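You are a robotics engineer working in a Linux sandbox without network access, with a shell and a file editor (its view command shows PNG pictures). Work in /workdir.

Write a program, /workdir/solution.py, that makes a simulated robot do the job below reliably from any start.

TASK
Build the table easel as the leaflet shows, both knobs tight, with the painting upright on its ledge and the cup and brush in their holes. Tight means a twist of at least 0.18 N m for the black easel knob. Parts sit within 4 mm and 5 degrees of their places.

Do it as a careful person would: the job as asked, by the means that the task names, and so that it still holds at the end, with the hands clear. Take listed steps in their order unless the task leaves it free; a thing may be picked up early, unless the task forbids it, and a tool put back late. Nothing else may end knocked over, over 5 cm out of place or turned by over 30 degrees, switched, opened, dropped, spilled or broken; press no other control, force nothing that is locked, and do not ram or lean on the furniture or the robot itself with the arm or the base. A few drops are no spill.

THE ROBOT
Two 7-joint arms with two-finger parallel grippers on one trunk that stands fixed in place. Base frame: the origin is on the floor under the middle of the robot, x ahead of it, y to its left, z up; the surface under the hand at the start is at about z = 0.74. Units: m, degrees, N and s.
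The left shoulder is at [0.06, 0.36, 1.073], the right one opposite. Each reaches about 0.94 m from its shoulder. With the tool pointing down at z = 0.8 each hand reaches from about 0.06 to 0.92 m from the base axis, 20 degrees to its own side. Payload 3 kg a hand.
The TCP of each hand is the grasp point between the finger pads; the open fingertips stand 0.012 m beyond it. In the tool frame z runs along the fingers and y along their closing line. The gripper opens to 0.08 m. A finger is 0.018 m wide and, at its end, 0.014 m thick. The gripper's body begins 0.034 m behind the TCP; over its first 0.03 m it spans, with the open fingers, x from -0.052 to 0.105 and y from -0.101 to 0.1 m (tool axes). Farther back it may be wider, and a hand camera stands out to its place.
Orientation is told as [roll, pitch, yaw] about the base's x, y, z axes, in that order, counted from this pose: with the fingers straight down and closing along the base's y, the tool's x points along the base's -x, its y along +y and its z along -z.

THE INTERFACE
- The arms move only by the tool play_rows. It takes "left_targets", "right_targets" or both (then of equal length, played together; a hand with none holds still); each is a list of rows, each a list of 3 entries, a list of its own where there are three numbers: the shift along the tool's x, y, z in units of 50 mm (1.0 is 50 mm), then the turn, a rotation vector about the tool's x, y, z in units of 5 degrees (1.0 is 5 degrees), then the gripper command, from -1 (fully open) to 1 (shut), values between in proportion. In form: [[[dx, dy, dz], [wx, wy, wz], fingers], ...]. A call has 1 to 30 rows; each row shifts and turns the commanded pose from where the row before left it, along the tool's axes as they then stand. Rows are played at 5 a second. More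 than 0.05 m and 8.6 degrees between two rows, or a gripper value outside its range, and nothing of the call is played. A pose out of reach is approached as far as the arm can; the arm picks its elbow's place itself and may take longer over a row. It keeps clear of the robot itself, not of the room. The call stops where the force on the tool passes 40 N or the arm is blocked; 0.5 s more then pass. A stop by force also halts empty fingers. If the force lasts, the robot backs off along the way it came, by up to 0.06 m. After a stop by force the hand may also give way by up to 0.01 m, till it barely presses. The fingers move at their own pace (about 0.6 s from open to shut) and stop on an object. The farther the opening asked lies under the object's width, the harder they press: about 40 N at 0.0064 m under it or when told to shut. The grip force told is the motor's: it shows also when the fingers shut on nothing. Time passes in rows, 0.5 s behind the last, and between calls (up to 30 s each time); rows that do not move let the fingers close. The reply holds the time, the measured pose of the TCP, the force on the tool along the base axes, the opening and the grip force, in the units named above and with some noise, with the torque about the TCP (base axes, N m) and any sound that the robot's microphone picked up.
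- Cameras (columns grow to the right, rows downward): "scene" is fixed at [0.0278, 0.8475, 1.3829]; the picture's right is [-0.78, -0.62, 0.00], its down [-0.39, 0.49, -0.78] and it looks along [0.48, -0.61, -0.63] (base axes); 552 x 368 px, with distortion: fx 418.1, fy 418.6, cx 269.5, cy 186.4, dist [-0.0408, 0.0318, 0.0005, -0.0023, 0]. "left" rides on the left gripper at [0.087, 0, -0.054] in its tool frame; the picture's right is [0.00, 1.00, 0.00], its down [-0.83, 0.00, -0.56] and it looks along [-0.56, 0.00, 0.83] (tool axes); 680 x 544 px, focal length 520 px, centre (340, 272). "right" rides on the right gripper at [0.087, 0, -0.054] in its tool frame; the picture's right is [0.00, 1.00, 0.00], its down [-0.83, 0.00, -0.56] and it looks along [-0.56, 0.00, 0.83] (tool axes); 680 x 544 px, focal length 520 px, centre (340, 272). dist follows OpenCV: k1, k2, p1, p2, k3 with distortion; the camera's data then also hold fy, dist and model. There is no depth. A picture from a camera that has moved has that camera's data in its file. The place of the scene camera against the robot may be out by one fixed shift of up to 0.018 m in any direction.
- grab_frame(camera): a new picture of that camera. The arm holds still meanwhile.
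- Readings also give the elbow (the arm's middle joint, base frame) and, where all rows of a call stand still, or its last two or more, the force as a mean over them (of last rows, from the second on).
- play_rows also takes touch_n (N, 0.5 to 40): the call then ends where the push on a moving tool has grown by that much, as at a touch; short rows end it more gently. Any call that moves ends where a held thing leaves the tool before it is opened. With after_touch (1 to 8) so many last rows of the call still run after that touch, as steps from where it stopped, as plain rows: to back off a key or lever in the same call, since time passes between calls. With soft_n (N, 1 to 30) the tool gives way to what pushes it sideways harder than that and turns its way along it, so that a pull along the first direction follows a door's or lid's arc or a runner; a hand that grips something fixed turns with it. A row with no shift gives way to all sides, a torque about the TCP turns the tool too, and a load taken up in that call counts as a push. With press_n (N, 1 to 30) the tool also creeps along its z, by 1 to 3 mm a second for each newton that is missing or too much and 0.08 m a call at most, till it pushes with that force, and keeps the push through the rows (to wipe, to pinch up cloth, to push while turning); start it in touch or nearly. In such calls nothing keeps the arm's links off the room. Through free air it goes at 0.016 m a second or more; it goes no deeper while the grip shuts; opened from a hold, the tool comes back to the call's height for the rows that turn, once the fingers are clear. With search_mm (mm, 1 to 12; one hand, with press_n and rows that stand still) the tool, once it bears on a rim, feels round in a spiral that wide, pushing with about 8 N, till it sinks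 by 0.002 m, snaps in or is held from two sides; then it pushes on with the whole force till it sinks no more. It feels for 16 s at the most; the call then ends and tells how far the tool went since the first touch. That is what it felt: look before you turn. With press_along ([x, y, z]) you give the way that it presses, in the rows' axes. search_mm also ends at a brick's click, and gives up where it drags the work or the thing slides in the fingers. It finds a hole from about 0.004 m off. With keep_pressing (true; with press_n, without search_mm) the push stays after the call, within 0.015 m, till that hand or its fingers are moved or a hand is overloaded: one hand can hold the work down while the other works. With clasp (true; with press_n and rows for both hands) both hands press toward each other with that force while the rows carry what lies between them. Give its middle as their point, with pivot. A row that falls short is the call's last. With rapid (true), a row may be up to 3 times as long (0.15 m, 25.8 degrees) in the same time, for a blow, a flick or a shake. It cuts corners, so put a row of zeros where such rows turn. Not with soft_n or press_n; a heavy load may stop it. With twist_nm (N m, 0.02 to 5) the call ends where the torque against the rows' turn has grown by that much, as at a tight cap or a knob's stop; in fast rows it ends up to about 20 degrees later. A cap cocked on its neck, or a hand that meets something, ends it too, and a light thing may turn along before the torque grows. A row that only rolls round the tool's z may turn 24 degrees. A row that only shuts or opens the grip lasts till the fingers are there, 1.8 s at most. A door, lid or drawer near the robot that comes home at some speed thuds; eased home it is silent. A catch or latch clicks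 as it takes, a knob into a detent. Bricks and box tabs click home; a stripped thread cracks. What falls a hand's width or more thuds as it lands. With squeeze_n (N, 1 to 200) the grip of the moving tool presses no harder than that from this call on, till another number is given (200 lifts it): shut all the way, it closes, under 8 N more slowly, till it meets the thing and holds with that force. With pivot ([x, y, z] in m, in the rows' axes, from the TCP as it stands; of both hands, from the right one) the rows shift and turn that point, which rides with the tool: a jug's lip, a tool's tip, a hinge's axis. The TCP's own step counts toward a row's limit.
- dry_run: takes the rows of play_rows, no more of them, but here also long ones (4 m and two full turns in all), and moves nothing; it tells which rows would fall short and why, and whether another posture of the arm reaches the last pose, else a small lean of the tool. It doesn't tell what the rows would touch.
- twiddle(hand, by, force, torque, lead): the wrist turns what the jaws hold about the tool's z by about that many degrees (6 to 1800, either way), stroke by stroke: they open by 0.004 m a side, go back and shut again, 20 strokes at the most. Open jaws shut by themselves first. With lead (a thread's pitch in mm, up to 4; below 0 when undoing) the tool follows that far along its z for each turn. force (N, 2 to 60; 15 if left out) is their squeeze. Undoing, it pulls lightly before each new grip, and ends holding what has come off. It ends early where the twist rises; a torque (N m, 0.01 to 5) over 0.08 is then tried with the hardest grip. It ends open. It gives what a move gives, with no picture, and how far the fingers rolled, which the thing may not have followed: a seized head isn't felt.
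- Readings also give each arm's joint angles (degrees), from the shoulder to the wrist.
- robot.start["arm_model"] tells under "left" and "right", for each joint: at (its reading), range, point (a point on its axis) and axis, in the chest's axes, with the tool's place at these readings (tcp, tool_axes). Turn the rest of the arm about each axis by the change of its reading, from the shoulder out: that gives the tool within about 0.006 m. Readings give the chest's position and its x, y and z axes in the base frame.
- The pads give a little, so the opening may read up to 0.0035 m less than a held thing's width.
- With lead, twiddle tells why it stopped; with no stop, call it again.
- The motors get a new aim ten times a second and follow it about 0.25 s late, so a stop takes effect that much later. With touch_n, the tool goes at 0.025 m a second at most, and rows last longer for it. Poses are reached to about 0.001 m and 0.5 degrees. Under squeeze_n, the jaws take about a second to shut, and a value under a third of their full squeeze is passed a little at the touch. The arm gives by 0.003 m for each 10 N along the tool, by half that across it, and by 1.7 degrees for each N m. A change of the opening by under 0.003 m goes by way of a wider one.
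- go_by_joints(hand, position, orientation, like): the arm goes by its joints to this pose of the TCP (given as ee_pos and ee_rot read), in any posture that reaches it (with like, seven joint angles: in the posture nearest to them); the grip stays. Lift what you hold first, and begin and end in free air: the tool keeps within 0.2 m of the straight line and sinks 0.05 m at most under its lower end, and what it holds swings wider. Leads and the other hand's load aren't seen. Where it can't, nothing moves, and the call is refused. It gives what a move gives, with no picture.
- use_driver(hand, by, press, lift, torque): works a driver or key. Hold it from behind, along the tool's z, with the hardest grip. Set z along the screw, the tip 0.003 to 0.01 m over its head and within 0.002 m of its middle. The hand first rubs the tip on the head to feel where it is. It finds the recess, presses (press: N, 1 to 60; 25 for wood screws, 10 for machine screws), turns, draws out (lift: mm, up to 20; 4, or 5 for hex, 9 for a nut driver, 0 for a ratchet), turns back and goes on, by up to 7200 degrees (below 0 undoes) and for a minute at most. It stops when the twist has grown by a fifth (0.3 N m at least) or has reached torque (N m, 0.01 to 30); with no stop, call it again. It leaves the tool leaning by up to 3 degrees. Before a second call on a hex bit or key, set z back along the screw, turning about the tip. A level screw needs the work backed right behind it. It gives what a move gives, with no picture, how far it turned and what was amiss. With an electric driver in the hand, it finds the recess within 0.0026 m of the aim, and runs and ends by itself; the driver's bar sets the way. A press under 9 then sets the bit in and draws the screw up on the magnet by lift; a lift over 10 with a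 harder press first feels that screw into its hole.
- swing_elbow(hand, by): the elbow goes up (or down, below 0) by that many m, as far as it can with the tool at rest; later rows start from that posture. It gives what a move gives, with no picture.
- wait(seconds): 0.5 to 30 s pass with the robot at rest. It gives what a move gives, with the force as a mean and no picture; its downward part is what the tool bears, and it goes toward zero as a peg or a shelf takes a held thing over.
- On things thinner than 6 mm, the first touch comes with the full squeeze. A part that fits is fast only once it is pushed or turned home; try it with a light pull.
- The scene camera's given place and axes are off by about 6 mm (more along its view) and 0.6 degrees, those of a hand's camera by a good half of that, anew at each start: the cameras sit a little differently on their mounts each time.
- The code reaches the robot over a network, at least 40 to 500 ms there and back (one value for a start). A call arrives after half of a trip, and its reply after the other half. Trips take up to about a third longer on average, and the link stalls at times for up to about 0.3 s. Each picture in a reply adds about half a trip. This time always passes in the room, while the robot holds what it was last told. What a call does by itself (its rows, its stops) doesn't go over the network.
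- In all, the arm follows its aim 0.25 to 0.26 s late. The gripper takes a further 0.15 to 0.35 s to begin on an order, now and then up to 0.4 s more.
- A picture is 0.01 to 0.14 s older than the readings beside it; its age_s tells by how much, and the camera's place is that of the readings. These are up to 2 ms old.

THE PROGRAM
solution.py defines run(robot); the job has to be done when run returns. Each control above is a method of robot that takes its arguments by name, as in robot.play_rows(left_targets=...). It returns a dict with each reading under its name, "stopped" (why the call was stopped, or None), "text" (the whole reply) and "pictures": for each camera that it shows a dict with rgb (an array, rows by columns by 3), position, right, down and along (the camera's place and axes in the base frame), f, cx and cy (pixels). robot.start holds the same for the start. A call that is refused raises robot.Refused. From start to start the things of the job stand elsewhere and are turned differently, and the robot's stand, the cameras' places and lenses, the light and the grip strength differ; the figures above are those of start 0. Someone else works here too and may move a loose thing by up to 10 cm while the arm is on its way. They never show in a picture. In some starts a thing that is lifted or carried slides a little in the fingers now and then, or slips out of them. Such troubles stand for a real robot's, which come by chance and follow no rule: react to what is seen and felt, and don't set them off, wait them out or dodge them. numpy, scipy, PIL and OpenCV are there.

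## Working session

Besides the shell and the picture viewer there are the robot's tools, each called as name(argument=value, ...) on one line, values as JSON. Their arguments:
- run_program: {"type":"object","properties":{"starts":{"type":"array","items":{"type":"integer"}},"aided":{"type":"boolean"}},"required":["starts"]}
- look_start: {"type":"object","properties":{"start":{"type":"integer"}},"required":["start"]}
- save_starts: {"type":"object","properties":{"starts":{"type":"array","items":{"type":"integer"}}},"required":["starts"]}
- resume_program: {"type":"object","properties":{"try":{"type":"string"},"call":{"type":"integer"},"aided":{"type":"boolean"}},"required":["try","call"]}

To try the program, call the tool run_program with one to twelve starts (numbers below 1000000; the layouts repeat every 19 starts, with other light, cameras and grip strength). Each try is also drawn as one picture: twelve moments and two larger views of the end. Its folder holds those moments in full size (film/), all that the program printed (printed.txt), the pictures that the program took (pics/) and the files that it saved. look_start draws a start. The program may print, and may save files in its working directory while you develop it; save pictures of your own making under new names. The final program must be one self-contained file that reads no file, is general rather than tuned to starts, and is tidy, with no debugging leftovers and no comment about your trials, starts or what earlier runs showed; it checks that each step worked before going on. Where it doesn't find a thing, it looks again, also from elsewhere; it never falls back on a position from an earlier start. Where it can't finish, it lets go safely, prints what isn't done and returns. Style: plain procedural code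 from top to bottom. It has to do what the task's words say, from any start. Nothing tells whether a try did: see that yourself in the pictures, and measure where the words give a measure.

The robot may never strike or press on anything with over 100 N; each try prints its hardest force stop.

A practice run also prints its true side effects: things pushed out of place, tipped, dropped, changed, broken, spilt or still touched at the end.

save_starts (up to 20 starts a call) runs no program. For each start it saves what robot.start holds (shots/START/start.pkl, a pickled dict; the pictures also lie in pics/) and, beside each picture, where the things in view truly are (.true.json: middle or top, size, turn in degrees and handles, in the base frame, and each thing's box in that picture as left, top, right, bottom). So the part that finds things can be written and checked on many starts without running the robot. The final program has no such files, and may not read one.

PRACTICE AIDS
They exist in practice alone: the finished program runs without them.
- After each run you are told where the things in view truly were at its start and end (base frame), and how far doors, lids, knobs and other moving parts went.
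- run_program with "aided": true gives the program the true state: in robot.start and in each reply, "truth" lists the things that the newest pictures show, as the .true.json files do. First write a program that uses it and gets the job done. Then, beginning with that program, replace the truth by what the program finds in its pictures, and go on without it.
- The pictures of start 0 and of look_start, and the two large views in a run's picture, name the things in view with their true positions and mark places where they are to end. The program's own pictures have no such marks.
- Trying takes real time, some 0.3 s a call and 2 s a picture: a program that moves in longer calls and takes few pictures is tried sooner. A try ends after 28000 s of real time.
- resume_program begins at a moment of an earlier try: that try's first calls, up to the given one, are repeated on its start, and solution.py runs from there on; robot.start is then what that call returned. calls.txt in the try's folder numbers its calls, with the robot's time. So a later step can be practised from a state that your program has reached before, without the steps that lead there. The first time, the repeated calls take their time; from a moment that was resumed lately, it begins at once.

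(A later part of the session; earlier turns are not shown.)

```bash
cd /workdir; cat src/40_motion.py src/90_run.py
```

```text
# ---------------------------------------------------------------- moving

def call(name, **arguments):
    """Gives the robot an order, and notices when a held part has left the fingers."""
    reply = getattr(state["robot"], name)(**arguments)
    state["read"].update(reply)
    note_call(name, arguments, reply)  #DBG
    for hand, (part, _) in list(state["held"].items()):
        gone = hand + "_targets" in arguments and "left the tool" in (reply["stopped"] or "")
        if state["grip"][hand] == 1 and (gone or opening(hand) < 0.6 * state["bite"][hand]):
            state["aim"].update({moved: tool(moved) for moved in HANDS if reply.get("stopped") and moved + "_targets" in arguments})
            state["poses"][part] = shifted(load_pose(hand), -Z)
            state["missing"].add(part)
            del state["held"][hand]
            raise RuntimeError(f"the {kind_of(part)} slipped out of the fingers")
    return reply


def tool(hand):
    return tool_pose(state["read"], hand)


def load_pose(hand):
    return tool(hand) @ state["held"][hand][1]


def opening(hand):
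    return state["read"][hand + "_grip_width"]


def joints(hand):
    return np.array(state["read"][hand + "_joint angles"], float)


def posed(position, spin=0.0, lean=(0, 0, 0)):
    """A tool pose: fingers down, spun about the vertical, then leaned by a rotation vector (degrees)."""
    return frame(position, turn(lean, 1) @ turn(Z, spin) @ DOWN)


def spin_and_lean(pose):
    lean = align(-Z, pose[:3, 2])
    return yaw_of(lean.T @ -pose[:3, 0]), np.degrees(Rotation.from_matrix(lean).as_rotvec())


def line(hand, start, end, step=0.048, angle=8.2):
    """Poses from start (left out) to end; the tool spins the way round that the wrist allows."""
    (spin0, lean0), (spin1, lean1) = spin_and_lean(start), spin_and_lean(end)
    spin = wrist_roll(hand, end)[0] - wrist_roll(hand, start)[0]
    spin = wrap(spin1 - spin0) if abs(spin) > 340 else spin
    shift = end[:3, 3] - start[:3, 3]
    at = lambda t: posed(start[:3, 3] + t * shift, spin0 + t * spin, lean0 + t * (lean1 - lean0))
    rate = max(100 * gap(at(t), at(t + 0.01))[1] for t in (0, 0.5, 0.99))
    count = int(np.ceil(max(np.linalg.norm(shift) / step, rate / angle, 1e-6)))
    return [at(t) for t in np.arange(1, count + 1) / count]


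def rows_to(hand, poses):
    rows = []
    for before, after in zip([state["aim"][hand]] + poses, poses):
        step = inverse(before) @ after
        rows.append([(step[:3, 3] / 0.05).tolist(), (np.degrees(turn_between(np.eye(4), step)) / 5).tolist(), state["grip"][hand]])
    return rows


def play(hand, poses, **options):
    """Plays a list of poses; returns why the arm stopped early, or None."""
    for first in range(0, len(poses), 30):
        part = poses[first:first + 30]
        reply = call("play_rows", **{hand + "_targets": rows_to(hand, part)}, **options)
        if reply["stopped"]:
            state["aim"][hand] = aim_after_stop(hand, [state["aim"][hand]] + part, reply["stopped"])
            return reply["stopped"]
        if "out of reach" in reply["text"] and (gap(tool(hand), part[-1])[0] > 0.005 or gap(tool(hand), part[-1])[1] > 2):
            state["aim"][hand] = tool(hand)
            raise RuntimeError(f"the {hand} arm fell short")
        state["aim"][hand] = part[-1]
    return None


def aim_after_stop(hand, poses, reason):
    if "on the row's line" not in reason:
        return tool(hand)
    nearest = min(poses, key=lambda pose: gap(pose, tool(hand))[0])
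    way = unit(poses[-1][:3, 3] - poses[0][:3, 3])
    return shifted(nearest, way * (way @ (tool(hand)[:3, 3] - nearest[:3, 3])))


def move(hand, end, step=0.048, angle=8.2, **options):
    return play(hand, line(hand, state["aim"][hand], end, step, angle), **options)


def routes(hand, end):
    """Clear ways to a pose, each a list of poses: up, across and down, with a step aside at either end if need be."""
    start = state["aim"][hand]
    lowest, pinch = max(start[2, 3], end[2, 3]), min(0, room_along(hand, [start])[0] - MM)
    asides = [0.09 * turn(Z, angle)[0] + 0.01 * Z for angle in (90, -90, 0, 180, 45, -45, 135, -135)]
    narrow = []
    for first, last in [(0, 0)] + [pair for aside in asides for pair in ((aside, 0), (0, aside))]:
        feet, best = [shifted(start, first), shifted(end, last)], (0, None)
        for rise in (0, 0.03, 0.07, 0.12, 0.18, 0.25, 0.33):
            corners = [start, feet[0], *[shifted(foot, Z * max(0, lowest + rise - foot[2, 3])) for foot in feet], feet[1], end]
            legs = [(a, b) for a, b in zip(corners, corners[1:]) if max(gap(a, b)) > 1e-5] or [(start, end)]
            poses = np.array([pose for a, b in legs for pose in line(hand, a, b, 0.02, 8)])
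            from_ends = np.min([np.linalg.norm(poses[:, :3, 3] - pose[:3, 3], axis=1) for pose in (start, end)], axis=0)
            room = room_along(hand, poses) - pinch * (from_ends < 0.05)
            room = (room + np.where(room > 0, 0.01 * np.clip(1 - from_ends / 0.15, 0, 1), 0)).min()
            if room > best[0]:
                best = room, [pose for a, b in legs for pose in line(hand, a, b)]
            if room > 0.01:
                yield best[1]
                break
        else:
            if best[0] > 0:
                narrow.append(best)
    yield from (way for _, way in sorted(narrow, key=lambda option: -option[0]))


def in_reach(hand, poses):
    some = poses[::-len(poses) // 30][::-1]
    reply = state["robot"].dry_run(**{hand + "_targets": rows_to(hand, some)})
    note_dry(hand, reply)  #DBG
    return "fall short" not in reply["text"]


def go(hand, end, tries=3):
    """Goes to a pose by a clear way that the arm can follow; tells whether there was one."""
    distance, angle = gap(tool(hand), state["aim"][hand])
    if distance > 5 * MM or angle > 2:
        print("    RESYNC", hand, distance, angle)  #DBG
        state["aim"][hand] = tool(hand)
    for way in itertools.islice(routes(hand, end), tries):
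        if in_reach(hand, way):
            stopped = play(hand, way)
            if stopped:
                raise RuntimeError(f"the {hand} hand was stopped on its way")
            return True
    return False


def travel(hand, end):
    """Goes to a pose, if need be by way of the hand's parking place and with the other hand out of the way."""
    if go(hand, end, 8):
        return
    checkpoint("detour", hand=hand, end=end)  #DBG
    if other(hand) not in state["held"]:
        park(other(hand))
    if not go(hand, end, 4):
        park(hand)
        if not go(hand, end, 17):
            checkpoint("no way", hand=hand, end=end)  #DBG
            raise RuntimeError(f"there is no clear way for the {hand} hand")


def park(hand):
    """Takes a hand out of the other's way, and its arm back to the posture that the plans count on."""
    spot = parked(hand)
    if gap(spot, state["aim"][hand])[0] > 0.01 and not go(hand, spot, 17):
        checkpoint("no way", hand=hand, end=spot)  #DBG
        raise RuntimeError(f"there is no clear way back for the {hand} hand")
    easy = postures(hand, spot[None])[2][0]
    if np.abs(joints(hand) - easy).max() > 35:
        call("go_by_joints", hand=hand, position=spot[:3, 3].tolist(), orientation=[0.0, 0.0, 0.0], like=easy.tolist())
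        state["aim"][hand] = spot


def settle(hand, goal, within, points=np.zeros((1, 3))):
    """Brings some points that ride with the tool to where a goal pose has them; a single move misses by a millimetre or two."""
    for _ in range(5):
        now, aim = tool(hand), state["aim"][hand]
        misses, twist = apply(goal, points) - apply(now, points), turn_between(now, goal)
        miss, askew = misses.mean(0), np.linalg.norm(twist) > np.radians(0.8)
        if np.linalg.norm(misses, axis=1).max() < within and not askew:
            return
        gain = 1.0 if np.linalg.norm(miss) > 3 * MM or np.linalg.norm(twist) > np.radians(1.5) else 0.6
        twist *= askew or np.linalg.norm(misses - miss, axis=1).max() > 0.7 * within
        pivot = frame(apply(aim, points).mean(0))
        move(hand, pivot @ small_move(gain * np.r_[miss, twist]) @ inverse(pivot) @ aim, 0.006, 2)


def feel(hand, by, force, step=0.7 * MM):
    """Moves slowly until the push has grown by force; tells whether it has."""
    return nudge(hand, by, step, touch_n=force) is not None


def press(hand, poses, way, force, **options):
    """Plays poses while the tool keeps pushing along a way."""
    along = state["aim"][hand][:3, :3].T @ way
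    call("play_rows", **{hand + "_targets": rows_to(hand, poses)}, press_n=force, press_along=along.tolist(), **options)
    state["aim"][hand] = tool(hand)


def nudge(hand, by, step=0.02, **options):
    return move(hand, shifted(state["aim"][hand], by), step, **options)


def set_grip(hand, width, then=()):
    state["grip"][hand] = float(np.clip(1 - width / 0.04, -1, 1))
    return play(hand, [state["aim"][hand], *then])


def look(hand):
    picture = call("grab_frame", camera=hand)["pictures"][hand]
    view = blank_view(hand, given_pose(picture) @ inverse(state["bracket"][hand]), opening(hand), arm_bodies(other(hand)))
    view["rgb"] = np.asarray(picture["rgb"], np.uint8)
    view["tone"] = (TONE_STEPS * cv2.GaussianBlur(np.sqrt(view["rgb"] + np.float32(10)), (0, 0), 0.7)).astype(np.uint16)
    keep_view(view)  #DBG
    return view


def eye_pose(hand, target, distance, heading, tilt, roll=0.0):
    """The tool pose whose camera looks at a point, tilted from straight down toward a heading and rolled about its view."""
    bracket = state["bracket"][hand]
    rotation = turn(Z, heading) @ turn(Y, np.degrees(np.arccos(bracket[2, 2])) - tilt) @ DOWN @ turn(bracket[:3, 2], roll)
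    return frame(target - rotation @ (bracket[:3, 3] + distance * bracket[:3, 2]), rotation)


def start_up(robot):
    state.update(robot=robot, read=dict(robot.start), mount={hand: np.eye(4) for hand in HANDS}, grip={hand: -1.0 for hand in HANDS})
    state.update(poses={}, held={}, bite={}, missing=set(), table=0.74, lens=robot.start["pictures"])
    state["aim"] = {hand: tool(hand) for hand in HANDS}
    state["bracket"] = {hand: inverse(tool(hand)) @ given_pose(robot.start["pictures"][hand]) for hand in HANDS}

    chest = frame(robot.start["chest position"], np.array(robot.start["chest axes"]).T)
    state["arm"] = {}
    for hand in HANDS:
        model = robot.start["arm_model"][hand]
        axes = Rotation.from_matrix(np.array(model["tool_axes"]).T).as_matrix()
        state["arm"][hand] = {"at": np.array(model["at"]), "range": np.array(model["range"]), "point": apply(chest, model["point"]),
                              "axis": unit(np.array(model["axis"]) @ chest[:3, :3].T), "tool": chest @ frame(model["tcp"], axes)}


# ---------------------------------------------------------------- the job

KIT = FIXTURES + ["ledge", "rail", "upright 1", "upright 2", "slat 1", "slat 2", "slat 3", "painting",
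                  "brace 1", "brace 2", "peg 1", "peg 2", "brush", "cup", "knob 1", "knob 2"]


def calibrate(views):
    """Fits the cameras' mounts, and the base, to pictures of the base."""
    for _ in range(2):
        base = state["poses"]["base"]
        base = state["poses"]["base"] = frame((*base[:2, 3], state["table"]), turn(Z, yaw_of(base[:3, 0])))
        move, _, _ = fit([("base", base)], views, pivot_of("base", base), spread_of([3, 3, 0.01], [0.01, 0.01, 1]),
                         parts_now(["base"]), calibrate=True, search=False)
        state["poses"]["base"] = move @ base
    print("    mounts", *[p6(state["mount"][hand]) for hand in HANDS], p6(state["poses"]["base"]))  #DBG


def survey():
    for hand in HANDS:
        nudge(hand, Z * (1.2 - tool(hand)[2, 3]), 0.045)
    views = overview()
    state["top"] = table_top(views)
    for name in KIT:
        boxed = kind_of(name) in ("slat", "painting", "brace", "peg", "brush")
        pose, value = search(name, views, apply(state["poses"]["small_tray"], SHAPES["small_tray"]["corners"]) if boxed else None)
        state["poses"][name] = frame((0.55, 0.1, 0)) if pose is None else pose
        print("   ", name, "%.2f" % value, p6(state["poses"][name])) if value < 0.5 else 0  #DBG
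        if value < FOUND[kind_of(name)]:
            state["missing"].add(name)
            if name in FIXTURES:
                find(name)
        if name == "base":
            calibrate(views)
    for view in views:
        del view["shares"]
    for hand in HANDS[::-1]:
        park(other(hand))
        spots = viewpoints(hand, apply(state["poses"]["base"], SHAPES["base"]["middle"]), (0.3,), (15, 45))
        seen = [view["tool"] for view in views if view["hand"] == hand]
        while spots and len(seen) < 8:
            _, spot = spots.pop(np.argmax([min(gap(spot, pose)[1] for pose in seen) - 25 * cost for cost, spot in spots]))
            if go(hand, spot):
                seen.append(spot)
                views.append(look(hand))
    calibrate(views)
    for name in KIT[1:]:
        kind = kind_of(name)
        state["poses"][name], _ = refined(kind, state["poses"][name], views, spread_of(2, [*RESTS[kind][0]["loose"], 1.5]), parts_now([name]))
    print(*["%s %s" % (name, p6(pose)) for name, pose in state["poses"].items()], sep="\n", file=open("survey.txt", "w"))  #DBG


def take(names, planner):
    """Looks closely at the part that a planner chooses and picks it up; returns the hand, its next station and the spot to set it down."""
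    _, name, hand, *_ = planner(names)
    park(other(hand))
    look_at(hand, name)
    cost, name, hand, grip, start, end, spot = planner([name])
    if not np.isfinite(cost):
        raise RuntimeError(f"no grip suits the {kind_of(name)}")
    print("  plan %.1f" % cost, name, hand, p6(grip["tool"]), "relay" if spot is not None else "", "drop %.0f" % (end[3] / MM))  #DBG
    park(other(hand))
    pick(hand, name, grip, start)
    return hand, end, spot


def clear_away(name):
    if np.isfinite(plan_aside([name])[0]):
        hand, station, spot = take([name], plan_aside)
        put_down(hand, spot, station)


def make_room():
    """Slides the base where things stand too close to work behind it, and lays aside the parts that the easel would shut in."""
    for _ in range(3):
        push = best_push()
        if push is None:
            break
        print("  push", push[0], push[2] / MM, push[3])  #DBG
        for name in push[3]:
            clear_away(name)
        push_base(*push[:3])
    for name in ["ledge", "rail"] + small_things():
        if name not in state["missing"] and crowded(name):
            clear_away(name)


def fetch(goal):
    """Takes up a part for a place, in a grip that suits the place; returns the hand and its station there."""
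    kind = kind_of(goal)
    for hand in list(state["held"]):
        station = end_stations(goal, [grip_now(hand)])[hand][0]
        if np.isfinite(station[0]):
            return hand, station
        set_aside(hand)
    for _ in range(4):
        names = [name for name in state["poses"] if kind_of(name) == kind and name not in PLACES and name not in state["missing"]]
        if not names:
            raise RuntimeError(f"no {kind} is to be found")
        hand, station, spot = take(names, lambda some: plan(some, goal))
        if spot is None:
            return hand, station
        put_down(hand, spot, station)
        checkpoint("relay " + goal)  #DBG
    raise RuntimeError(f"no grip takes the {kind} to its place")


def back_off():
    """After a mishap: opens the empty hands a little and takes both out of the way."""
    for hand in set(HANDS) - set(state["held"]):
        set_grip(hand, min(0.08, opening(hand) + 0.01))
    for hand in sorted(HANDS, key=lambda hand: hand in state["held"]) * 2:
        if gap(parked(hand), state["aim"][hand])[0] > 0.01 and not go(hand, parked(hand)):
            nudge(hand, 0.04 * Z, 0.004, touch_n=8)
    for hand in HANDS:
        park(hand)


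def take_step(goal):
    """Puts one part in its place, and starts over after a mishap; tells whether it is done."""
    for _ in range(7):
        try:
            for name in sorted(state["missing"]):
                if kind_of(name) in ("base", kind_of(goal)) or goal == "base":
                    find(name)
            if goal == "base":
                for hand in list(state["held"]):
                    set_aside(hand)
                make_room()
                checkpoint("done base")  #DBG
                return True
            if goal not in state["poses"]:
                hand, station = fetch(goal)
                (fit_knob if kind_of(goal) == "knob" else fit_part)(hand, goal, station)
                state["worker"] = hand
            check_seat(state["worker"], goal)
            checkpoint("done " + goal)  #DBG
            return True
        except (RuntimeError, state["robot"].Refused) as trouble:
            print(f"{goal}: {trouble}")
            checkpoint("trouble")  #DBG
            DBG["troubles"] = DBG.get("troubles", []) + [str(trouble)]  #DBG
            if DBG["troubles"][-3:] == [str(trouble)] * 3 or "no grip" in str(trouble) or "to be found" in str(trouble): return False  #DBG
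            if "not go in" not in str(trouble) and "not catch" not in str(trouble):
                back_off()
    return False


def run(robot):
    start_up(robot)
    steps = ["base", *PLACES]
    try:
        survey()
        checkpoint("survey")  #DBG
        steps[1:3] = sorted(steps[1:3], key=lambda goal: -(state["poses"]["base"] @ PLACES[goal]["pose"])[:2, 3] @ (1, 0.5))
        skipped = []  #DBG
        while steps and (take_step(steps[0]) or kind_of(steps[0]) in ("brace", "slat", "knob", "painting", "brush", "cup") and not dev_skip(steps[0], skipped)):  #DBG
            steps.pop(0)  #DBG
        steps = steps + skipped  #DBG
        while steps and take_step(steps[0]):  #FINAL
            steps.pop(0)
        for hand in list(state["held"]):
            set_aside(hand)
        back_off()
    except (RuntimeError, robot.Refused) as trouble:
        print("Stopped:", trouble)
    print("Not done: " + ", ".join(steps) if steps else "The easel is built.")
```

```bash
cd /workdir; cat src/70_see.py src/30_fit.py
```

```text
# ---------------------------------------------------------------- measuring close up

SURVEY = {"left": [(0.42, 0.20), (0.70, 0.22), (0.68, 0.55), (0.42, 0.58)], "right": [(0.42, -0.05), (0.70, -0.05), (0.70, -0.36), (0.42, -0.38)]}
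FIXTURES = ["base", "small_tray", "long_tray", "leaflet"]
FOUND = {kind: 0.3 if kind == "leaflet" else 0.4 for kind in RESTS}


def easel_names():
    return [name for name in state["poses"] if name == "base" or name in PLACES]


def parts_named(names):
    return [(kind_of(name), state["poses"][name]) for name in names]


def shown(parts, views, others):
    """How many edge points of some parts the views show."""
    return sum(len(visible_edges(view, parts, others)[0]) for view in views)


def information(view, parts, others, pivot):
    """How sharply a view would tell the six small moves of some parts about a pivot."""
    points, tangents = visible_edges(view, parts, others)
    _, _, gain, weight = edge_courses(view, points, tangents)
    rates = twist_rates(points, gain, pivot)
    return rates.T @ (rates * weight[:, None]) * min(1.0, 100 / max(weight.sum(), 1)) ** 0.5 / 4


def viewpoints(hand, target, ranges, tilts):
    """Clear tool poses from which a hand's camera looks at a point, as (cost, pose), one for each place of the camera."""
    places = list(itertools.product(ranges, range(0, 360, 24), tilts))
    poses = np.array([eye_pose(hand, target, *place, roll) for place in places for roll in (0, 50, -50, 110, -110, 180)])
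    fixed, skin = bodies_of(parts_now()), np.vstack([PALM_SKIN[::4], finger_points(opening(hand))[::5]])
    room = np.min([distances(fixed, carried(poses, skin), 0.04).min(1) - 0.01, arm_room(hand, poses, fixed, spine_now(other(hand)), 0.03),
                   distances(arm_bodies(other(hand)), carried(poses, skin), 0.08, False).min(1) - 0.05], axis=0)
    cost = np.where(room > 0.012, tilt_cost(poses) + 30 * (0.03 - room), np.inf).reshape(len(places), -1)
    return [(row.min(), poses[6 * k + row.argmin()]) for k, row in enumerate(cost) if np.isfinite(row.min())]


def survey_point(hand, spots, told_by, known, rates, enough, most):
    """Takes pictures from the most telling of the spots, until the doubt about what rates measure is small enough."""
    mate = arm_bodies(other(hand))
    spots = [(cost, spot, told_by(blank_view(hand, spot, opening(hand), mate))) for cost, spot in spots]
    doubt = lambda told: np.sqrt(np.einsum("ij,jk,ik->i", rates, np.linalg.inv(told), rates).max())
    views, fewest = [], max(0, len(spots) - 12)
    while len(spots) > fewest and len(views) < most and (not views or doubt(known) > enough):
        effort = [1 + 0.12 * cost + 0.4 * gap(spot, tool(hand))[0] + gap(spot, tool(hand))[1] / 800 for cost, spot, _ in spots]
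        volume = [np.linalg.det(known + told) ** -0.1 * doubt(known + told) ** 0.5 for _, _, told in spots]
        _, spot, told = spots.pop(np.argmin(np.multiply(effort, volume)))
        if go(hand, spot):
            views.append(look(hand))
            known = known + told
            print("    view", views[-1]["id"], len(spots), "doubt %.2f" % (doubt(known) / MM))  #DBG
    return views


def corner_rates(corners, pivot, way):
    """How points move across a way with the six small moves about a pivot; along the way counts for less."""
    return np.vstack([twist_rates(corners, np.tile(axis * (1 - 0.6 * abs(axis @ way)), (len(corners), 1)), pivot) for axis in align(Z, -way).T])


def look_at(hand, name):
    """Takes close pictures of a lying part and refines its pose."""
    kind, pose = kind_of(name), state["poses"][name]
    pivot, others, spread = pivot_of(kind, pose), parts_now([name]), spread_of([3, 3, 2], 3)
    size = np.ptp(SHAPES[kind]["corners"], axis=0).max()
    spots = viewpoints(hand, pivot[:3, 3], (0.2 + 0.4 * size, 0.38), (20, 40))
    views = survey_point(hand, spots, lambda view: information(view, [(kind, pose)], others, pivot), np.diag(spread ** -2),
                         corner_rates(apply(pose, SHAPES[kind]["corners"]), pivot, -Z), 0.0, 2)
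    if not views:
        return
    state["poses"][name], quality = refined(kind, pose, views, spread, others)
    print("    look_at", name, "%.2f" % quality, p6(inverse(pivot) @ state["poses"][name] @ inverse(pose) @ pivot))  #DBG
    note_fit(views)  #DBG
    expect(name, quality > 0.55)


def expect(name, seen):
    if not seen:
        state["missing"].add(name)
        raise RuntimeError(f"the {kind_of(name)} is not where it was")


def overview():
    """Pictures of the whole table from above."""
    views = []
    for hand, side in zip(HANDS, (1, -1)):
        park(other(hand))
        for x, y in SURVEY[hand]:
            if go(hand, eye_pose(hand, np.array([x, y, state["table"]]), 0.58, yaw_of((x - 0.06, y - side * 0.36)) - side * 160, 0)):
                views.append(look(hand))
    return views


def views_round(point):
    """Pictures of a spot on the table from three sides."""
    hand = "left" if point[1] > 0.1 else "right"
    hand = other(hand) if hand in state["held"] else hand
    park(other(hand))
    spots, views = viewpoints(hand, np.array([*point[:2], state["table"]]), (0.45,), (22,)), []
    while spots and len(views) < 3:
        eyes = [(spot @ state["bracket"][hand])[:3, 3] for _, spot in spots]
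        apart = [min([0.25] + [np.linalg.norm(eye - view["given"][:3, 3]) for view in views]) for eye in eyes]
        _, spot = spots.pop(np.argmax(np.array(apart) - [0.03 * cost for cost, _ in spots]))
        if go(hand, spot):
            views.append(look(hand))
    return views


def find(name):
    """Looks for a thing that has fallen or been moved: round its last place, then all over the table."""
    last = state["poses"][name]
    for wide in (False, True):
        views = overview() if wide else views_round(apply(last, SHAPES[kind_of(name)]["middle"]))
        pose, value = search(name, views, fallen=True) if views else (None, 0)
        print("    find", name, "%.2f" % value, None if pose is None else p6(pose), tz(kind_of(name)))  #DBG
        if value > FOUND[kind_of(name)]:
            for part in easel_names() if name == "base" else [name]:
                state["poses"][part] = pose @ inverse(last) @ state["poses"][part]
            state["missing"].remove(name)
            note_fit(views)  #DBG
            return
    if name in FIXTURES:
        raise RuntimeError(f"the {kind_of(name)} is not to be found")


def lead_points(goal):
    """The corners of a part that go in first, in its own frame."""
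    corners = SHAPES[kind_of(goal)]["corners"]
    ahead = corners @ PLACES[goal]["pose"][:3, :3].T @ PLACES[goal]["way"]
    return corners[ahead > ahead.max() - 3 * MM]


def easel_views(hand, name, goal, pose, enough):
    """Pictures that show a part against the easel; each camera's place is set right by the easel."""
    part, easel, rest = [(kind_of(name), pose)], parts_named(set(easel_names()) - {name}), parts_now(easel_names() + [name])
    lead, way = apply(pose, lead_points(goal)), state["poses"]["base"][:3, :3] @ PLACES[goal]["way"]
    pivot = frame(lead.mean(0))

    def told_by(view):
        of_part = information(view, part, easel + rest, pivot)
        of_easel = information(view, easel, part + rest, pivot) + np.diag(spread_of(1.5, 0.4) ** -2)
        return of_part - of_part @ np.linalg.solve(of_part + of_easel, of_part)

    spots = viewpoints(hand, pivot[:3, 3], (0.24, 0.32, 0.43), (30, 48, 62, 74))
    views = survey_point(hand, spots, told_by, np.diag(spread_of(3, 2) ** -2), corner_rates(lead, pivot, way), enough, 3)
    if views:
        anchor(views, pivot, name)
    return views


def anchor(views, pivot, name):
    """Follows the easel if it has been shifted, then sets each view's camera right by it."""
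    names = [known for known in easel_names() if known != name]
    rest, middle = parts_now(names), frame(apply(state["poses"]["base"], SHAPES["base"]["middle"]))
    move, quality, _ = fit(parts_named(names), views, middle, spread_of([3, 3, 0.01], [0.01, 0.01, 1.5]), rest)
    print("    easel %.2f" % quality) if quality < 0.55 else 0  #DBG
    expect("base", quality > 0.4)
    state["poses"].update({known: move @ state["poses"][known] for known in names})
    for view in views:
        slip, share, _ = fit(parts_named(names), [view], pivot, spread_of(1.5, 0.4), rest)
        view["given"] = inverse(slip) @ view["given"]
        print("    anchor", view["id"], "%.2f %.2f" % (quality, share), p6(inverse(middle) @ move @ middle)[[0, 1, 5]], p6(inverse(pivot) @ slip @ pivot))  #DBG


def refit(name, views, spread):
    """Refines the pose of a part of the easel; tells how well it matched."""
    pose = state["poses"][name]
    move, quality, _ = fit([(kind_of(name), pose)], views, pose, spread, parts_now([name]))
    state["poses"][name] = move @ pose
    print("    refit", name, "%.2f" % quality, p6(inverse(state["poses"]["base"] @ PLACES[name]["pose"]) @ move @ pose))  #DBG
    return quality


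def measure_load(hand, goal):
    """Measures with the other hand's camera, or else with its own, how the part sits in a hand and how its guides stand."""
    name, grip = state["held"][hand]
    pose, kind = tool(hand) @ grip, kind_of(name)
    views = easel_views(other(hand), name, goal, pose, 0.3 * MM)
    if not views:
        views = [look(hand)]
        print("    own view", shown(parts_named(easel_names()), views, parts_now(easel_names())), shown([(kind, pose)], views, parts_now([name])))  #DBG
        if shown(parts_named(easel_names()), views, parts_now(easel_names())) < 60:
            return
        anchor(views, frame(apply(pose, lead_points(goal)).mean(0)), name)
    for guide in PLACES[goal]["on"]:
        refit(guide, views, spread_of([0.4, 0.4, 0.01], [0.6, 0.6, 1.5]))
    best, spread = 0.0, spread_of([3, 1.5, 3], [0.4, 3, 0.4] if kind in ("brace", "peg", "cup") else [1, 3, 1.5])
    for tip, sink in itertools.product((0, 7, -7, 14, -14, 22, -22), (0, 8 * MM)):
        slide = shifted(tool(hand) @ frame(rotation=turn(Y, tip)), -sink * Z) @ inverse(tool(hand))
        move, quality, doubt = fit([(kind, slide @ pose)], views, tool(hand), spread, parts_now([name]))
        if quality > best + 0.1 * (best > 0):
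            best, state["held"][hand] = quality, (name, inverse(tool(hand)) @ move @ slide @ pose)
        print("    slide", tip, sink, "%.2f" % quality) if best <= 0.7 or tip or sink else 0  #DBG
        if best > 0.7:
            break
    move, quality = load_pose(hand) @ inverse(pose), best  #DBG
    print("    load", name, "%.2f" % quality, p6(inverse(tool(hand)) @ move @ tool(hand)), np.r_[doubt[:3] / MM, np.degrees(doubt[3:])])  #DBG
    note_fit(views)  #DBG


def measure_knob(hand, goal):
    """Finds the stud from two sides, and the knob above it, with the camera of the hand that holds the knob."""
    name, grip = state["held"][hand]
    views, guide = [look(hand)], PLACES[goal]["on"][0]
    about = frame(load_pose(hand)[:3, 3])
    turned = [about @ frame(rotation=turn(Z, angle)) @ inverse(about) @ state["aim"][hand] for angle in (80, -80)]
    travel(hand, min(turned, key=lambda pose: abs(wrist_roll(hand, pose)[1] - EASY_POSTURE[6])))
    views.append(look(hand))
    pose, others = state["poses"][guide], parts_now([guide])
    move, quality, _ = fit([("stud", pose)], views, pose, spread_of([0.01, 0.01, 1], [0.7, 0.7, 0.01]), others)
    if quality < 0.3:
        anchor(views, about, name)
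        raise RuntimeError("the stud is not where it was")
    state["poses"][guide] = move @ pose
    print("    stud", "%.2f" % quality, p6(inverse(state["poses"]["base"] @ PLACES[guide]["pose"]) @ move @ pose))  #DBG
    move, quality, doubt = fit([("knob", load_pose(hand))], views[1:], tool(hand), spread_of([2, 1, 1.5], [0.5, 2, 0.01]), parts_now([name]))
    state["held"][hand] = name, inverse(tool(hand)) @ move @ load_pose(hand)
    print("    load", name, "%.2f" % quality, p6(inverse(tool(hand)) @ move @ tool(hand)), np.r_[doubt[:3] / MM, np.degrees(doubt[3:])])  #DBG
    note_fit(views)  #DBG

# ---------------------------------------------------------------- fitting a model to pictures

TONE_STEPS = 1000


def given_pose(picture):
    axes = np.column_stack([picture["right"], picture["down"], picture["along"]])
    return frame(picture["position"], Rotation.from_matrix(axes).as_matrix())


def blank_view(hand, pose, width, mate):
    """The view of a hand's camera at a tool pose; mate is the other arm's bodies."""
    picture = state["lens"][hand]
    return {"hand": hand, "given": pose @ state["bracket"][hand], "tool": pose, "f": picture["f"],
            "centre": np.array([picture["cx"], picture["cy"]]) - 0.5, "size": np.shape(picture["rgb"])[1::-1], "opening": width,
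            "screens": [(pose @ finger, FINGER, 1.5 * MM) for finger in finger_poses(width)] + [(*body, 3 * MM) for body in mate]}


def tool_pose(reply, hand):
    angles = Rotation.from_euler("xyz", reply[hand + "_ee_rot"], degrees=True).as_matrix()
    return frame(reply[hand + "_ee_pos"], angles @ DOWN)


def camera_of(view):
    return view["given"] @ state["mount"][view["hand"]]


def project(view, points):
    local = apply(inverse(camera_of(view)), points)
    return local[..., :2] / np.maximum(local[..., 2:], 1e-4) * view["f"] + view["centre"], local


def in_picture(view, pixels, local, border=3):
    return (local[..., 2] > 0.02) & (pixels > border).all(-1) & (pixels + border < view["size"]).all(-1)


def hidden(eye, points, bodies):
    """Which points are hidden from the eye by (pose, pieces, growth) bodies."""
    blocked = np.zeros(len(points), bool)
    for pose, pieces, growth in bodies:
        back = inverse(pose)
        start = apply(back, eye)
        rays = apply(back, points) - start
        length = np.linalg.norm(rays, axis=1)
        for piece in pieces:
            offset = piece["middle"] - start
            near = offset @ offset - (rays @ offset / length) ** 2 < (piece["radius"] + abs(growth)) ** 2
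            near = np.nonzero(near & ~blocked)[0]
            if len(near):
                normals = piece["planes"][:, :3]
                rate = rays[near] @ normals.T
                cross = (growth - normals @ start - piece["planes"][:, 3]) / np.where(rate == 0, 1e-12, rate)
                enter = np.maximum(np.where(rate < 0, cross, 0).max(1), 0)
                blocked[near] = enter < np.minimum(np.where(rate >= 0, cross, 1).min(1), 1)
    return blocked


def visible_edges(view, parts, others):
    """Edge points and tangents (base frame) of (kind, pose) parts that this view shows."""
    eye = camera_of(view)[:3, 3]
    points, tangents, spacing = [], [], []
    for kind, pose in parts:
        model = SHAPES[kind]
        points.append(apply(pose, model["points"]))
        tangents.append(model["tangents"] @ pose[:3, :3].T)
        if len(model["flanks"]):
            local = apply(inverse(pose), eye)
            facing = unit(local * (1, 1, 0))
            axis, radius = model["flanks"][:, :3], model["flanks"][:, 3:]
            sine = np.minimum(radius / max(np.hypot(*local[:2]), 1e-6), 1)
            for side in (-1, 1):
                spoke = sine * facing + side * np.sqrt(1 - sine ** 2) * np.cross(Z, facing)
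                points.append(apply(pose, axis + radius * spoke)[sine[:, 0] < 0.9])
                tangents.append(np.tile(pose[:3, 2], (len(points[-1]), 1)))
    points, tangents = np.vstack(points), np.vstack(tangents)
    keep = in_picture(view, *project(view, points)) & (np.abs((unit(points - eye) * tangents).sum(1)) < 0.985)
    points, tangents = points[keep], tangents[keep]
    bodies = [(pose, SHAPES[kind]["solids"], -0.15 * MM) for kind, pose in list(parts) + list(others)]
    keep = ~hidden(eye, points, bodies + view["screens"])
    return points[keep], tangents[keep]


def edge_courses(view, points, tangents):
    """For edge points: pixel, direction in the picture, pixels moved across the edge per metre, and weight."""
    pixels, local = project(view, points)
    ahead = project(view, points + tangents * 0.5 * MM)[0] - pixels
    across = unit(ahead)[:, ::-1] * (1, -1)
    gain = np.column_stack([across, -(across * local[:, :2]).sum(1) / local[:, 2]]) * (view["f"] / local[:, 2:])
    return pixels, unit(ahead), gain @ camera_of(view)[:3, :3].T, np.minimum(1, np.linalg.norm(ahead, axis=1))


def edge_profiles(view, pixels, along, reach):
    """Contrast across each edge point at half-pixel steps."""
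    across = along[:, ::-1] * (1, -1)
    steps = np.arange(-2 * reach - 1, 2 * reach + 2) / 2
    tones = 0
    for offset in (-1.5, 0, 1.5):
        grid = (pixels[:, None] + steps[:, None] * across[:, None] + offset * along[:, None]).astype(np.float32)
        tones = tones + cv2.remap(view["tone"], grid, None, cv2.INTER_LINEAR, borderMode=cv2.BORDER_REPLICATE) / np.float32(3 * TONE_STEPS)
    slope = tones[:, 2:] - tones[:, :-2]
    grey = slope.mean(-1, keepdims=True)
    return np.sqrt(grey[..., 0] ** 2 + 3 * ((slope - grey) ** 2).sum(-1))


def edge_peaks(contrast):
    """Sub-pixel places and strengths of the contrast peaks of each profile."""
    left, middle, right = contrast[:, :-2], contrast[:, 1:-1], contrast[:, 2:]
    is_peak = (middle >= left) & (middle > right) & (middle > 0.07)
    fine = 0.5 * (left - right) / np.minimum(left - 2 * middle + right, -1e-6)
    places = (np.arange(middle.shape[1]) - (middle.shape[1] - 1) / 2 + np.clip(fine, -1, 1)) / 2
    return places, np.where(is_peak, middle ** 2 / (middle ** 2 + 0.25 ** 2), 0)


def twist_rates(points, gain, pivot):
    local, gain = apply(inverse(pivot), points), gain @ pivot[:3, :3]
    return np.hstack([gain, np.cross(local, gain)])


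def best_start(contrast, rates, weight, spread):
    """Searches the whole prior for the move that puts the edge points on the most contrast."""
    rng = np.random.default_rng(0)
    pick = rng.permutation(len(rates))[:350]
    score = (contrast[pick] / (contrast[pick] + 0.4) * weight[pick, None]).astype(np.float32)
    rates, middle = rates[pick], (contrast.shape[1] - 1) / 2
    steps = np.vstack([np.zeros(6), rng.normal(size=(2500, 6)) * spread])
    for blur in (4.0, 2.5, 1.5, 1.0, 0.7):
        soft = cv2.GaussianBlur(score, (0, 0), sigmaX=blur, sigmaY=0.01)
        soft[:, [0, -1]] = 0
        index = np.clip(steps @ rates.T * 2 + middle + 0.5, 0, 2 * middle).astype(int)
        value = soft[np.arange(len(pick)), index].sum(1) / weight[pick].sum() - 0.004 * ((steps / spread) ** 2).sum(1)
        best = steps[np.argsort(-value)[:40]]
        scatter = np.linalg.inv(rates.T @ rates / len(pick) / (0.35 * blur) ** 2 + np.diag(4 / spread ** 2))
        steps = np.vstack([best, np.repeat(best, 25, 0) + rng.normal(size=(1000, 6)) @ np.linalg.cholesky(scatter).T])
    return best[0]


def spread_of(shift_mm, turn_degrees):
    return np.r_[np.ones(3) * shift_mm * MM, np.radians(np.ones(3) * turn_degrees)]


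def fit(parts, views, pivot, spread, others=(), calibrate=False, search=True):
    """Moves rigidly joined (kind, pose) parts until their edges lie on those in the views.

    spread is how far they may be off, along and about the pivot's axes. With calibrate the cameras' mounts are
    fitted too. Returns the move (base frame), the share of edge points that match, and the remaining uncertainty.
    """
    step = np.zeros(6)
    hands = [hand for hand in HANDS if calibrate and any(view["hand"] == hand for view in views)]
    prior = np.concatenate([spread] + [spread_of(4, 0.5)] * len(hands))
    stages = ([None] if search else []) + ([8.0, 5.0, 3.0] if calibrate else []) + [2.0, 1.2, 0.8]
    for scale in stages:
        move = pivot @ small_move(step) @ inverse(pivot)
        placed = [(kind, move @ pose) for kind, pose in parts]
        reach = 36 if scale is None else int(2.5 * scale + 3)
        contrast, rates, weight = [], [], []
        for view in views:
            points, tangents = visible_edges(view, placed, others)
            if len(points):
                pixels, along, gain, share = edge_courses(view, points, tangents)
                mounts = [-twist_rates(points, gain, camera_of(view)) * (hand == view["hand"]) for hand in hands]
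                contrast.append(edge_profiles(view, pixels, along, reach))
                rates.append(np.hstack([twist_rates(points, gain, shifted(pivot, pivot[:3, :3] @ step[:3]))] + mounts))
                weight.append(share)
        if sum(map(len, weight)) < 12:
            return np.eye(4), 0.0, spread
        contrast, rates, weight = np.vstack(contrast), np.vstack(rates), np.concatenate(weight)
        if scale is None:
            step = best_start(contrast, rates[:, :6], weight, spread)
            continue
        places, strength = edge_peaks(contrast)
        so_far = np.concatenate([step] + [np.r_[state["mount"][hand][:3, 3], turn_between(np.eye(4), state["mount"][hand])] for hand in hands])
        change = np.zeros(len(prior))
        for _ in range(8):
            miss = places - (rates @ change)[:, None]
            match = strength * np.exp(-0.5 * (miss / scale) ** 2)
            chosen = np.arange(len(miss)), match.argmax(1)
            trust = match[chosen] * weight / max(1.0, 0.5 * scale) ** 2 * min(1.0, 300 / weight.sum()) ** 0.5
            normal = rates.T @ (rates * trust[:, None]) + np.diag(prior ** -2)
            change = np.linalg.solve(normal, rates.T @ (trust * places[chosen]) - so_far / prior ** 2)
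        step = np.r_[step[:3] + change[:3], (Rotation.from_rotvec(change[3:6]) * Rotation.from_rotvec(step[3:])).as_rotvec()]
        for i, hand in enumerate(hands):
            state["mount"][hand] = state["mount"][hand] @ small_move(change[6 * i + 6:6 * i + 12])
    quality = (weight * (match[chosen] > 0.2)).sum() / weight.sum()
    return pivot @ small_move(step) @ inverse(pivot), quality, np.sqrt(np.diag(np.linalg.inv(normal)))[:6]
```

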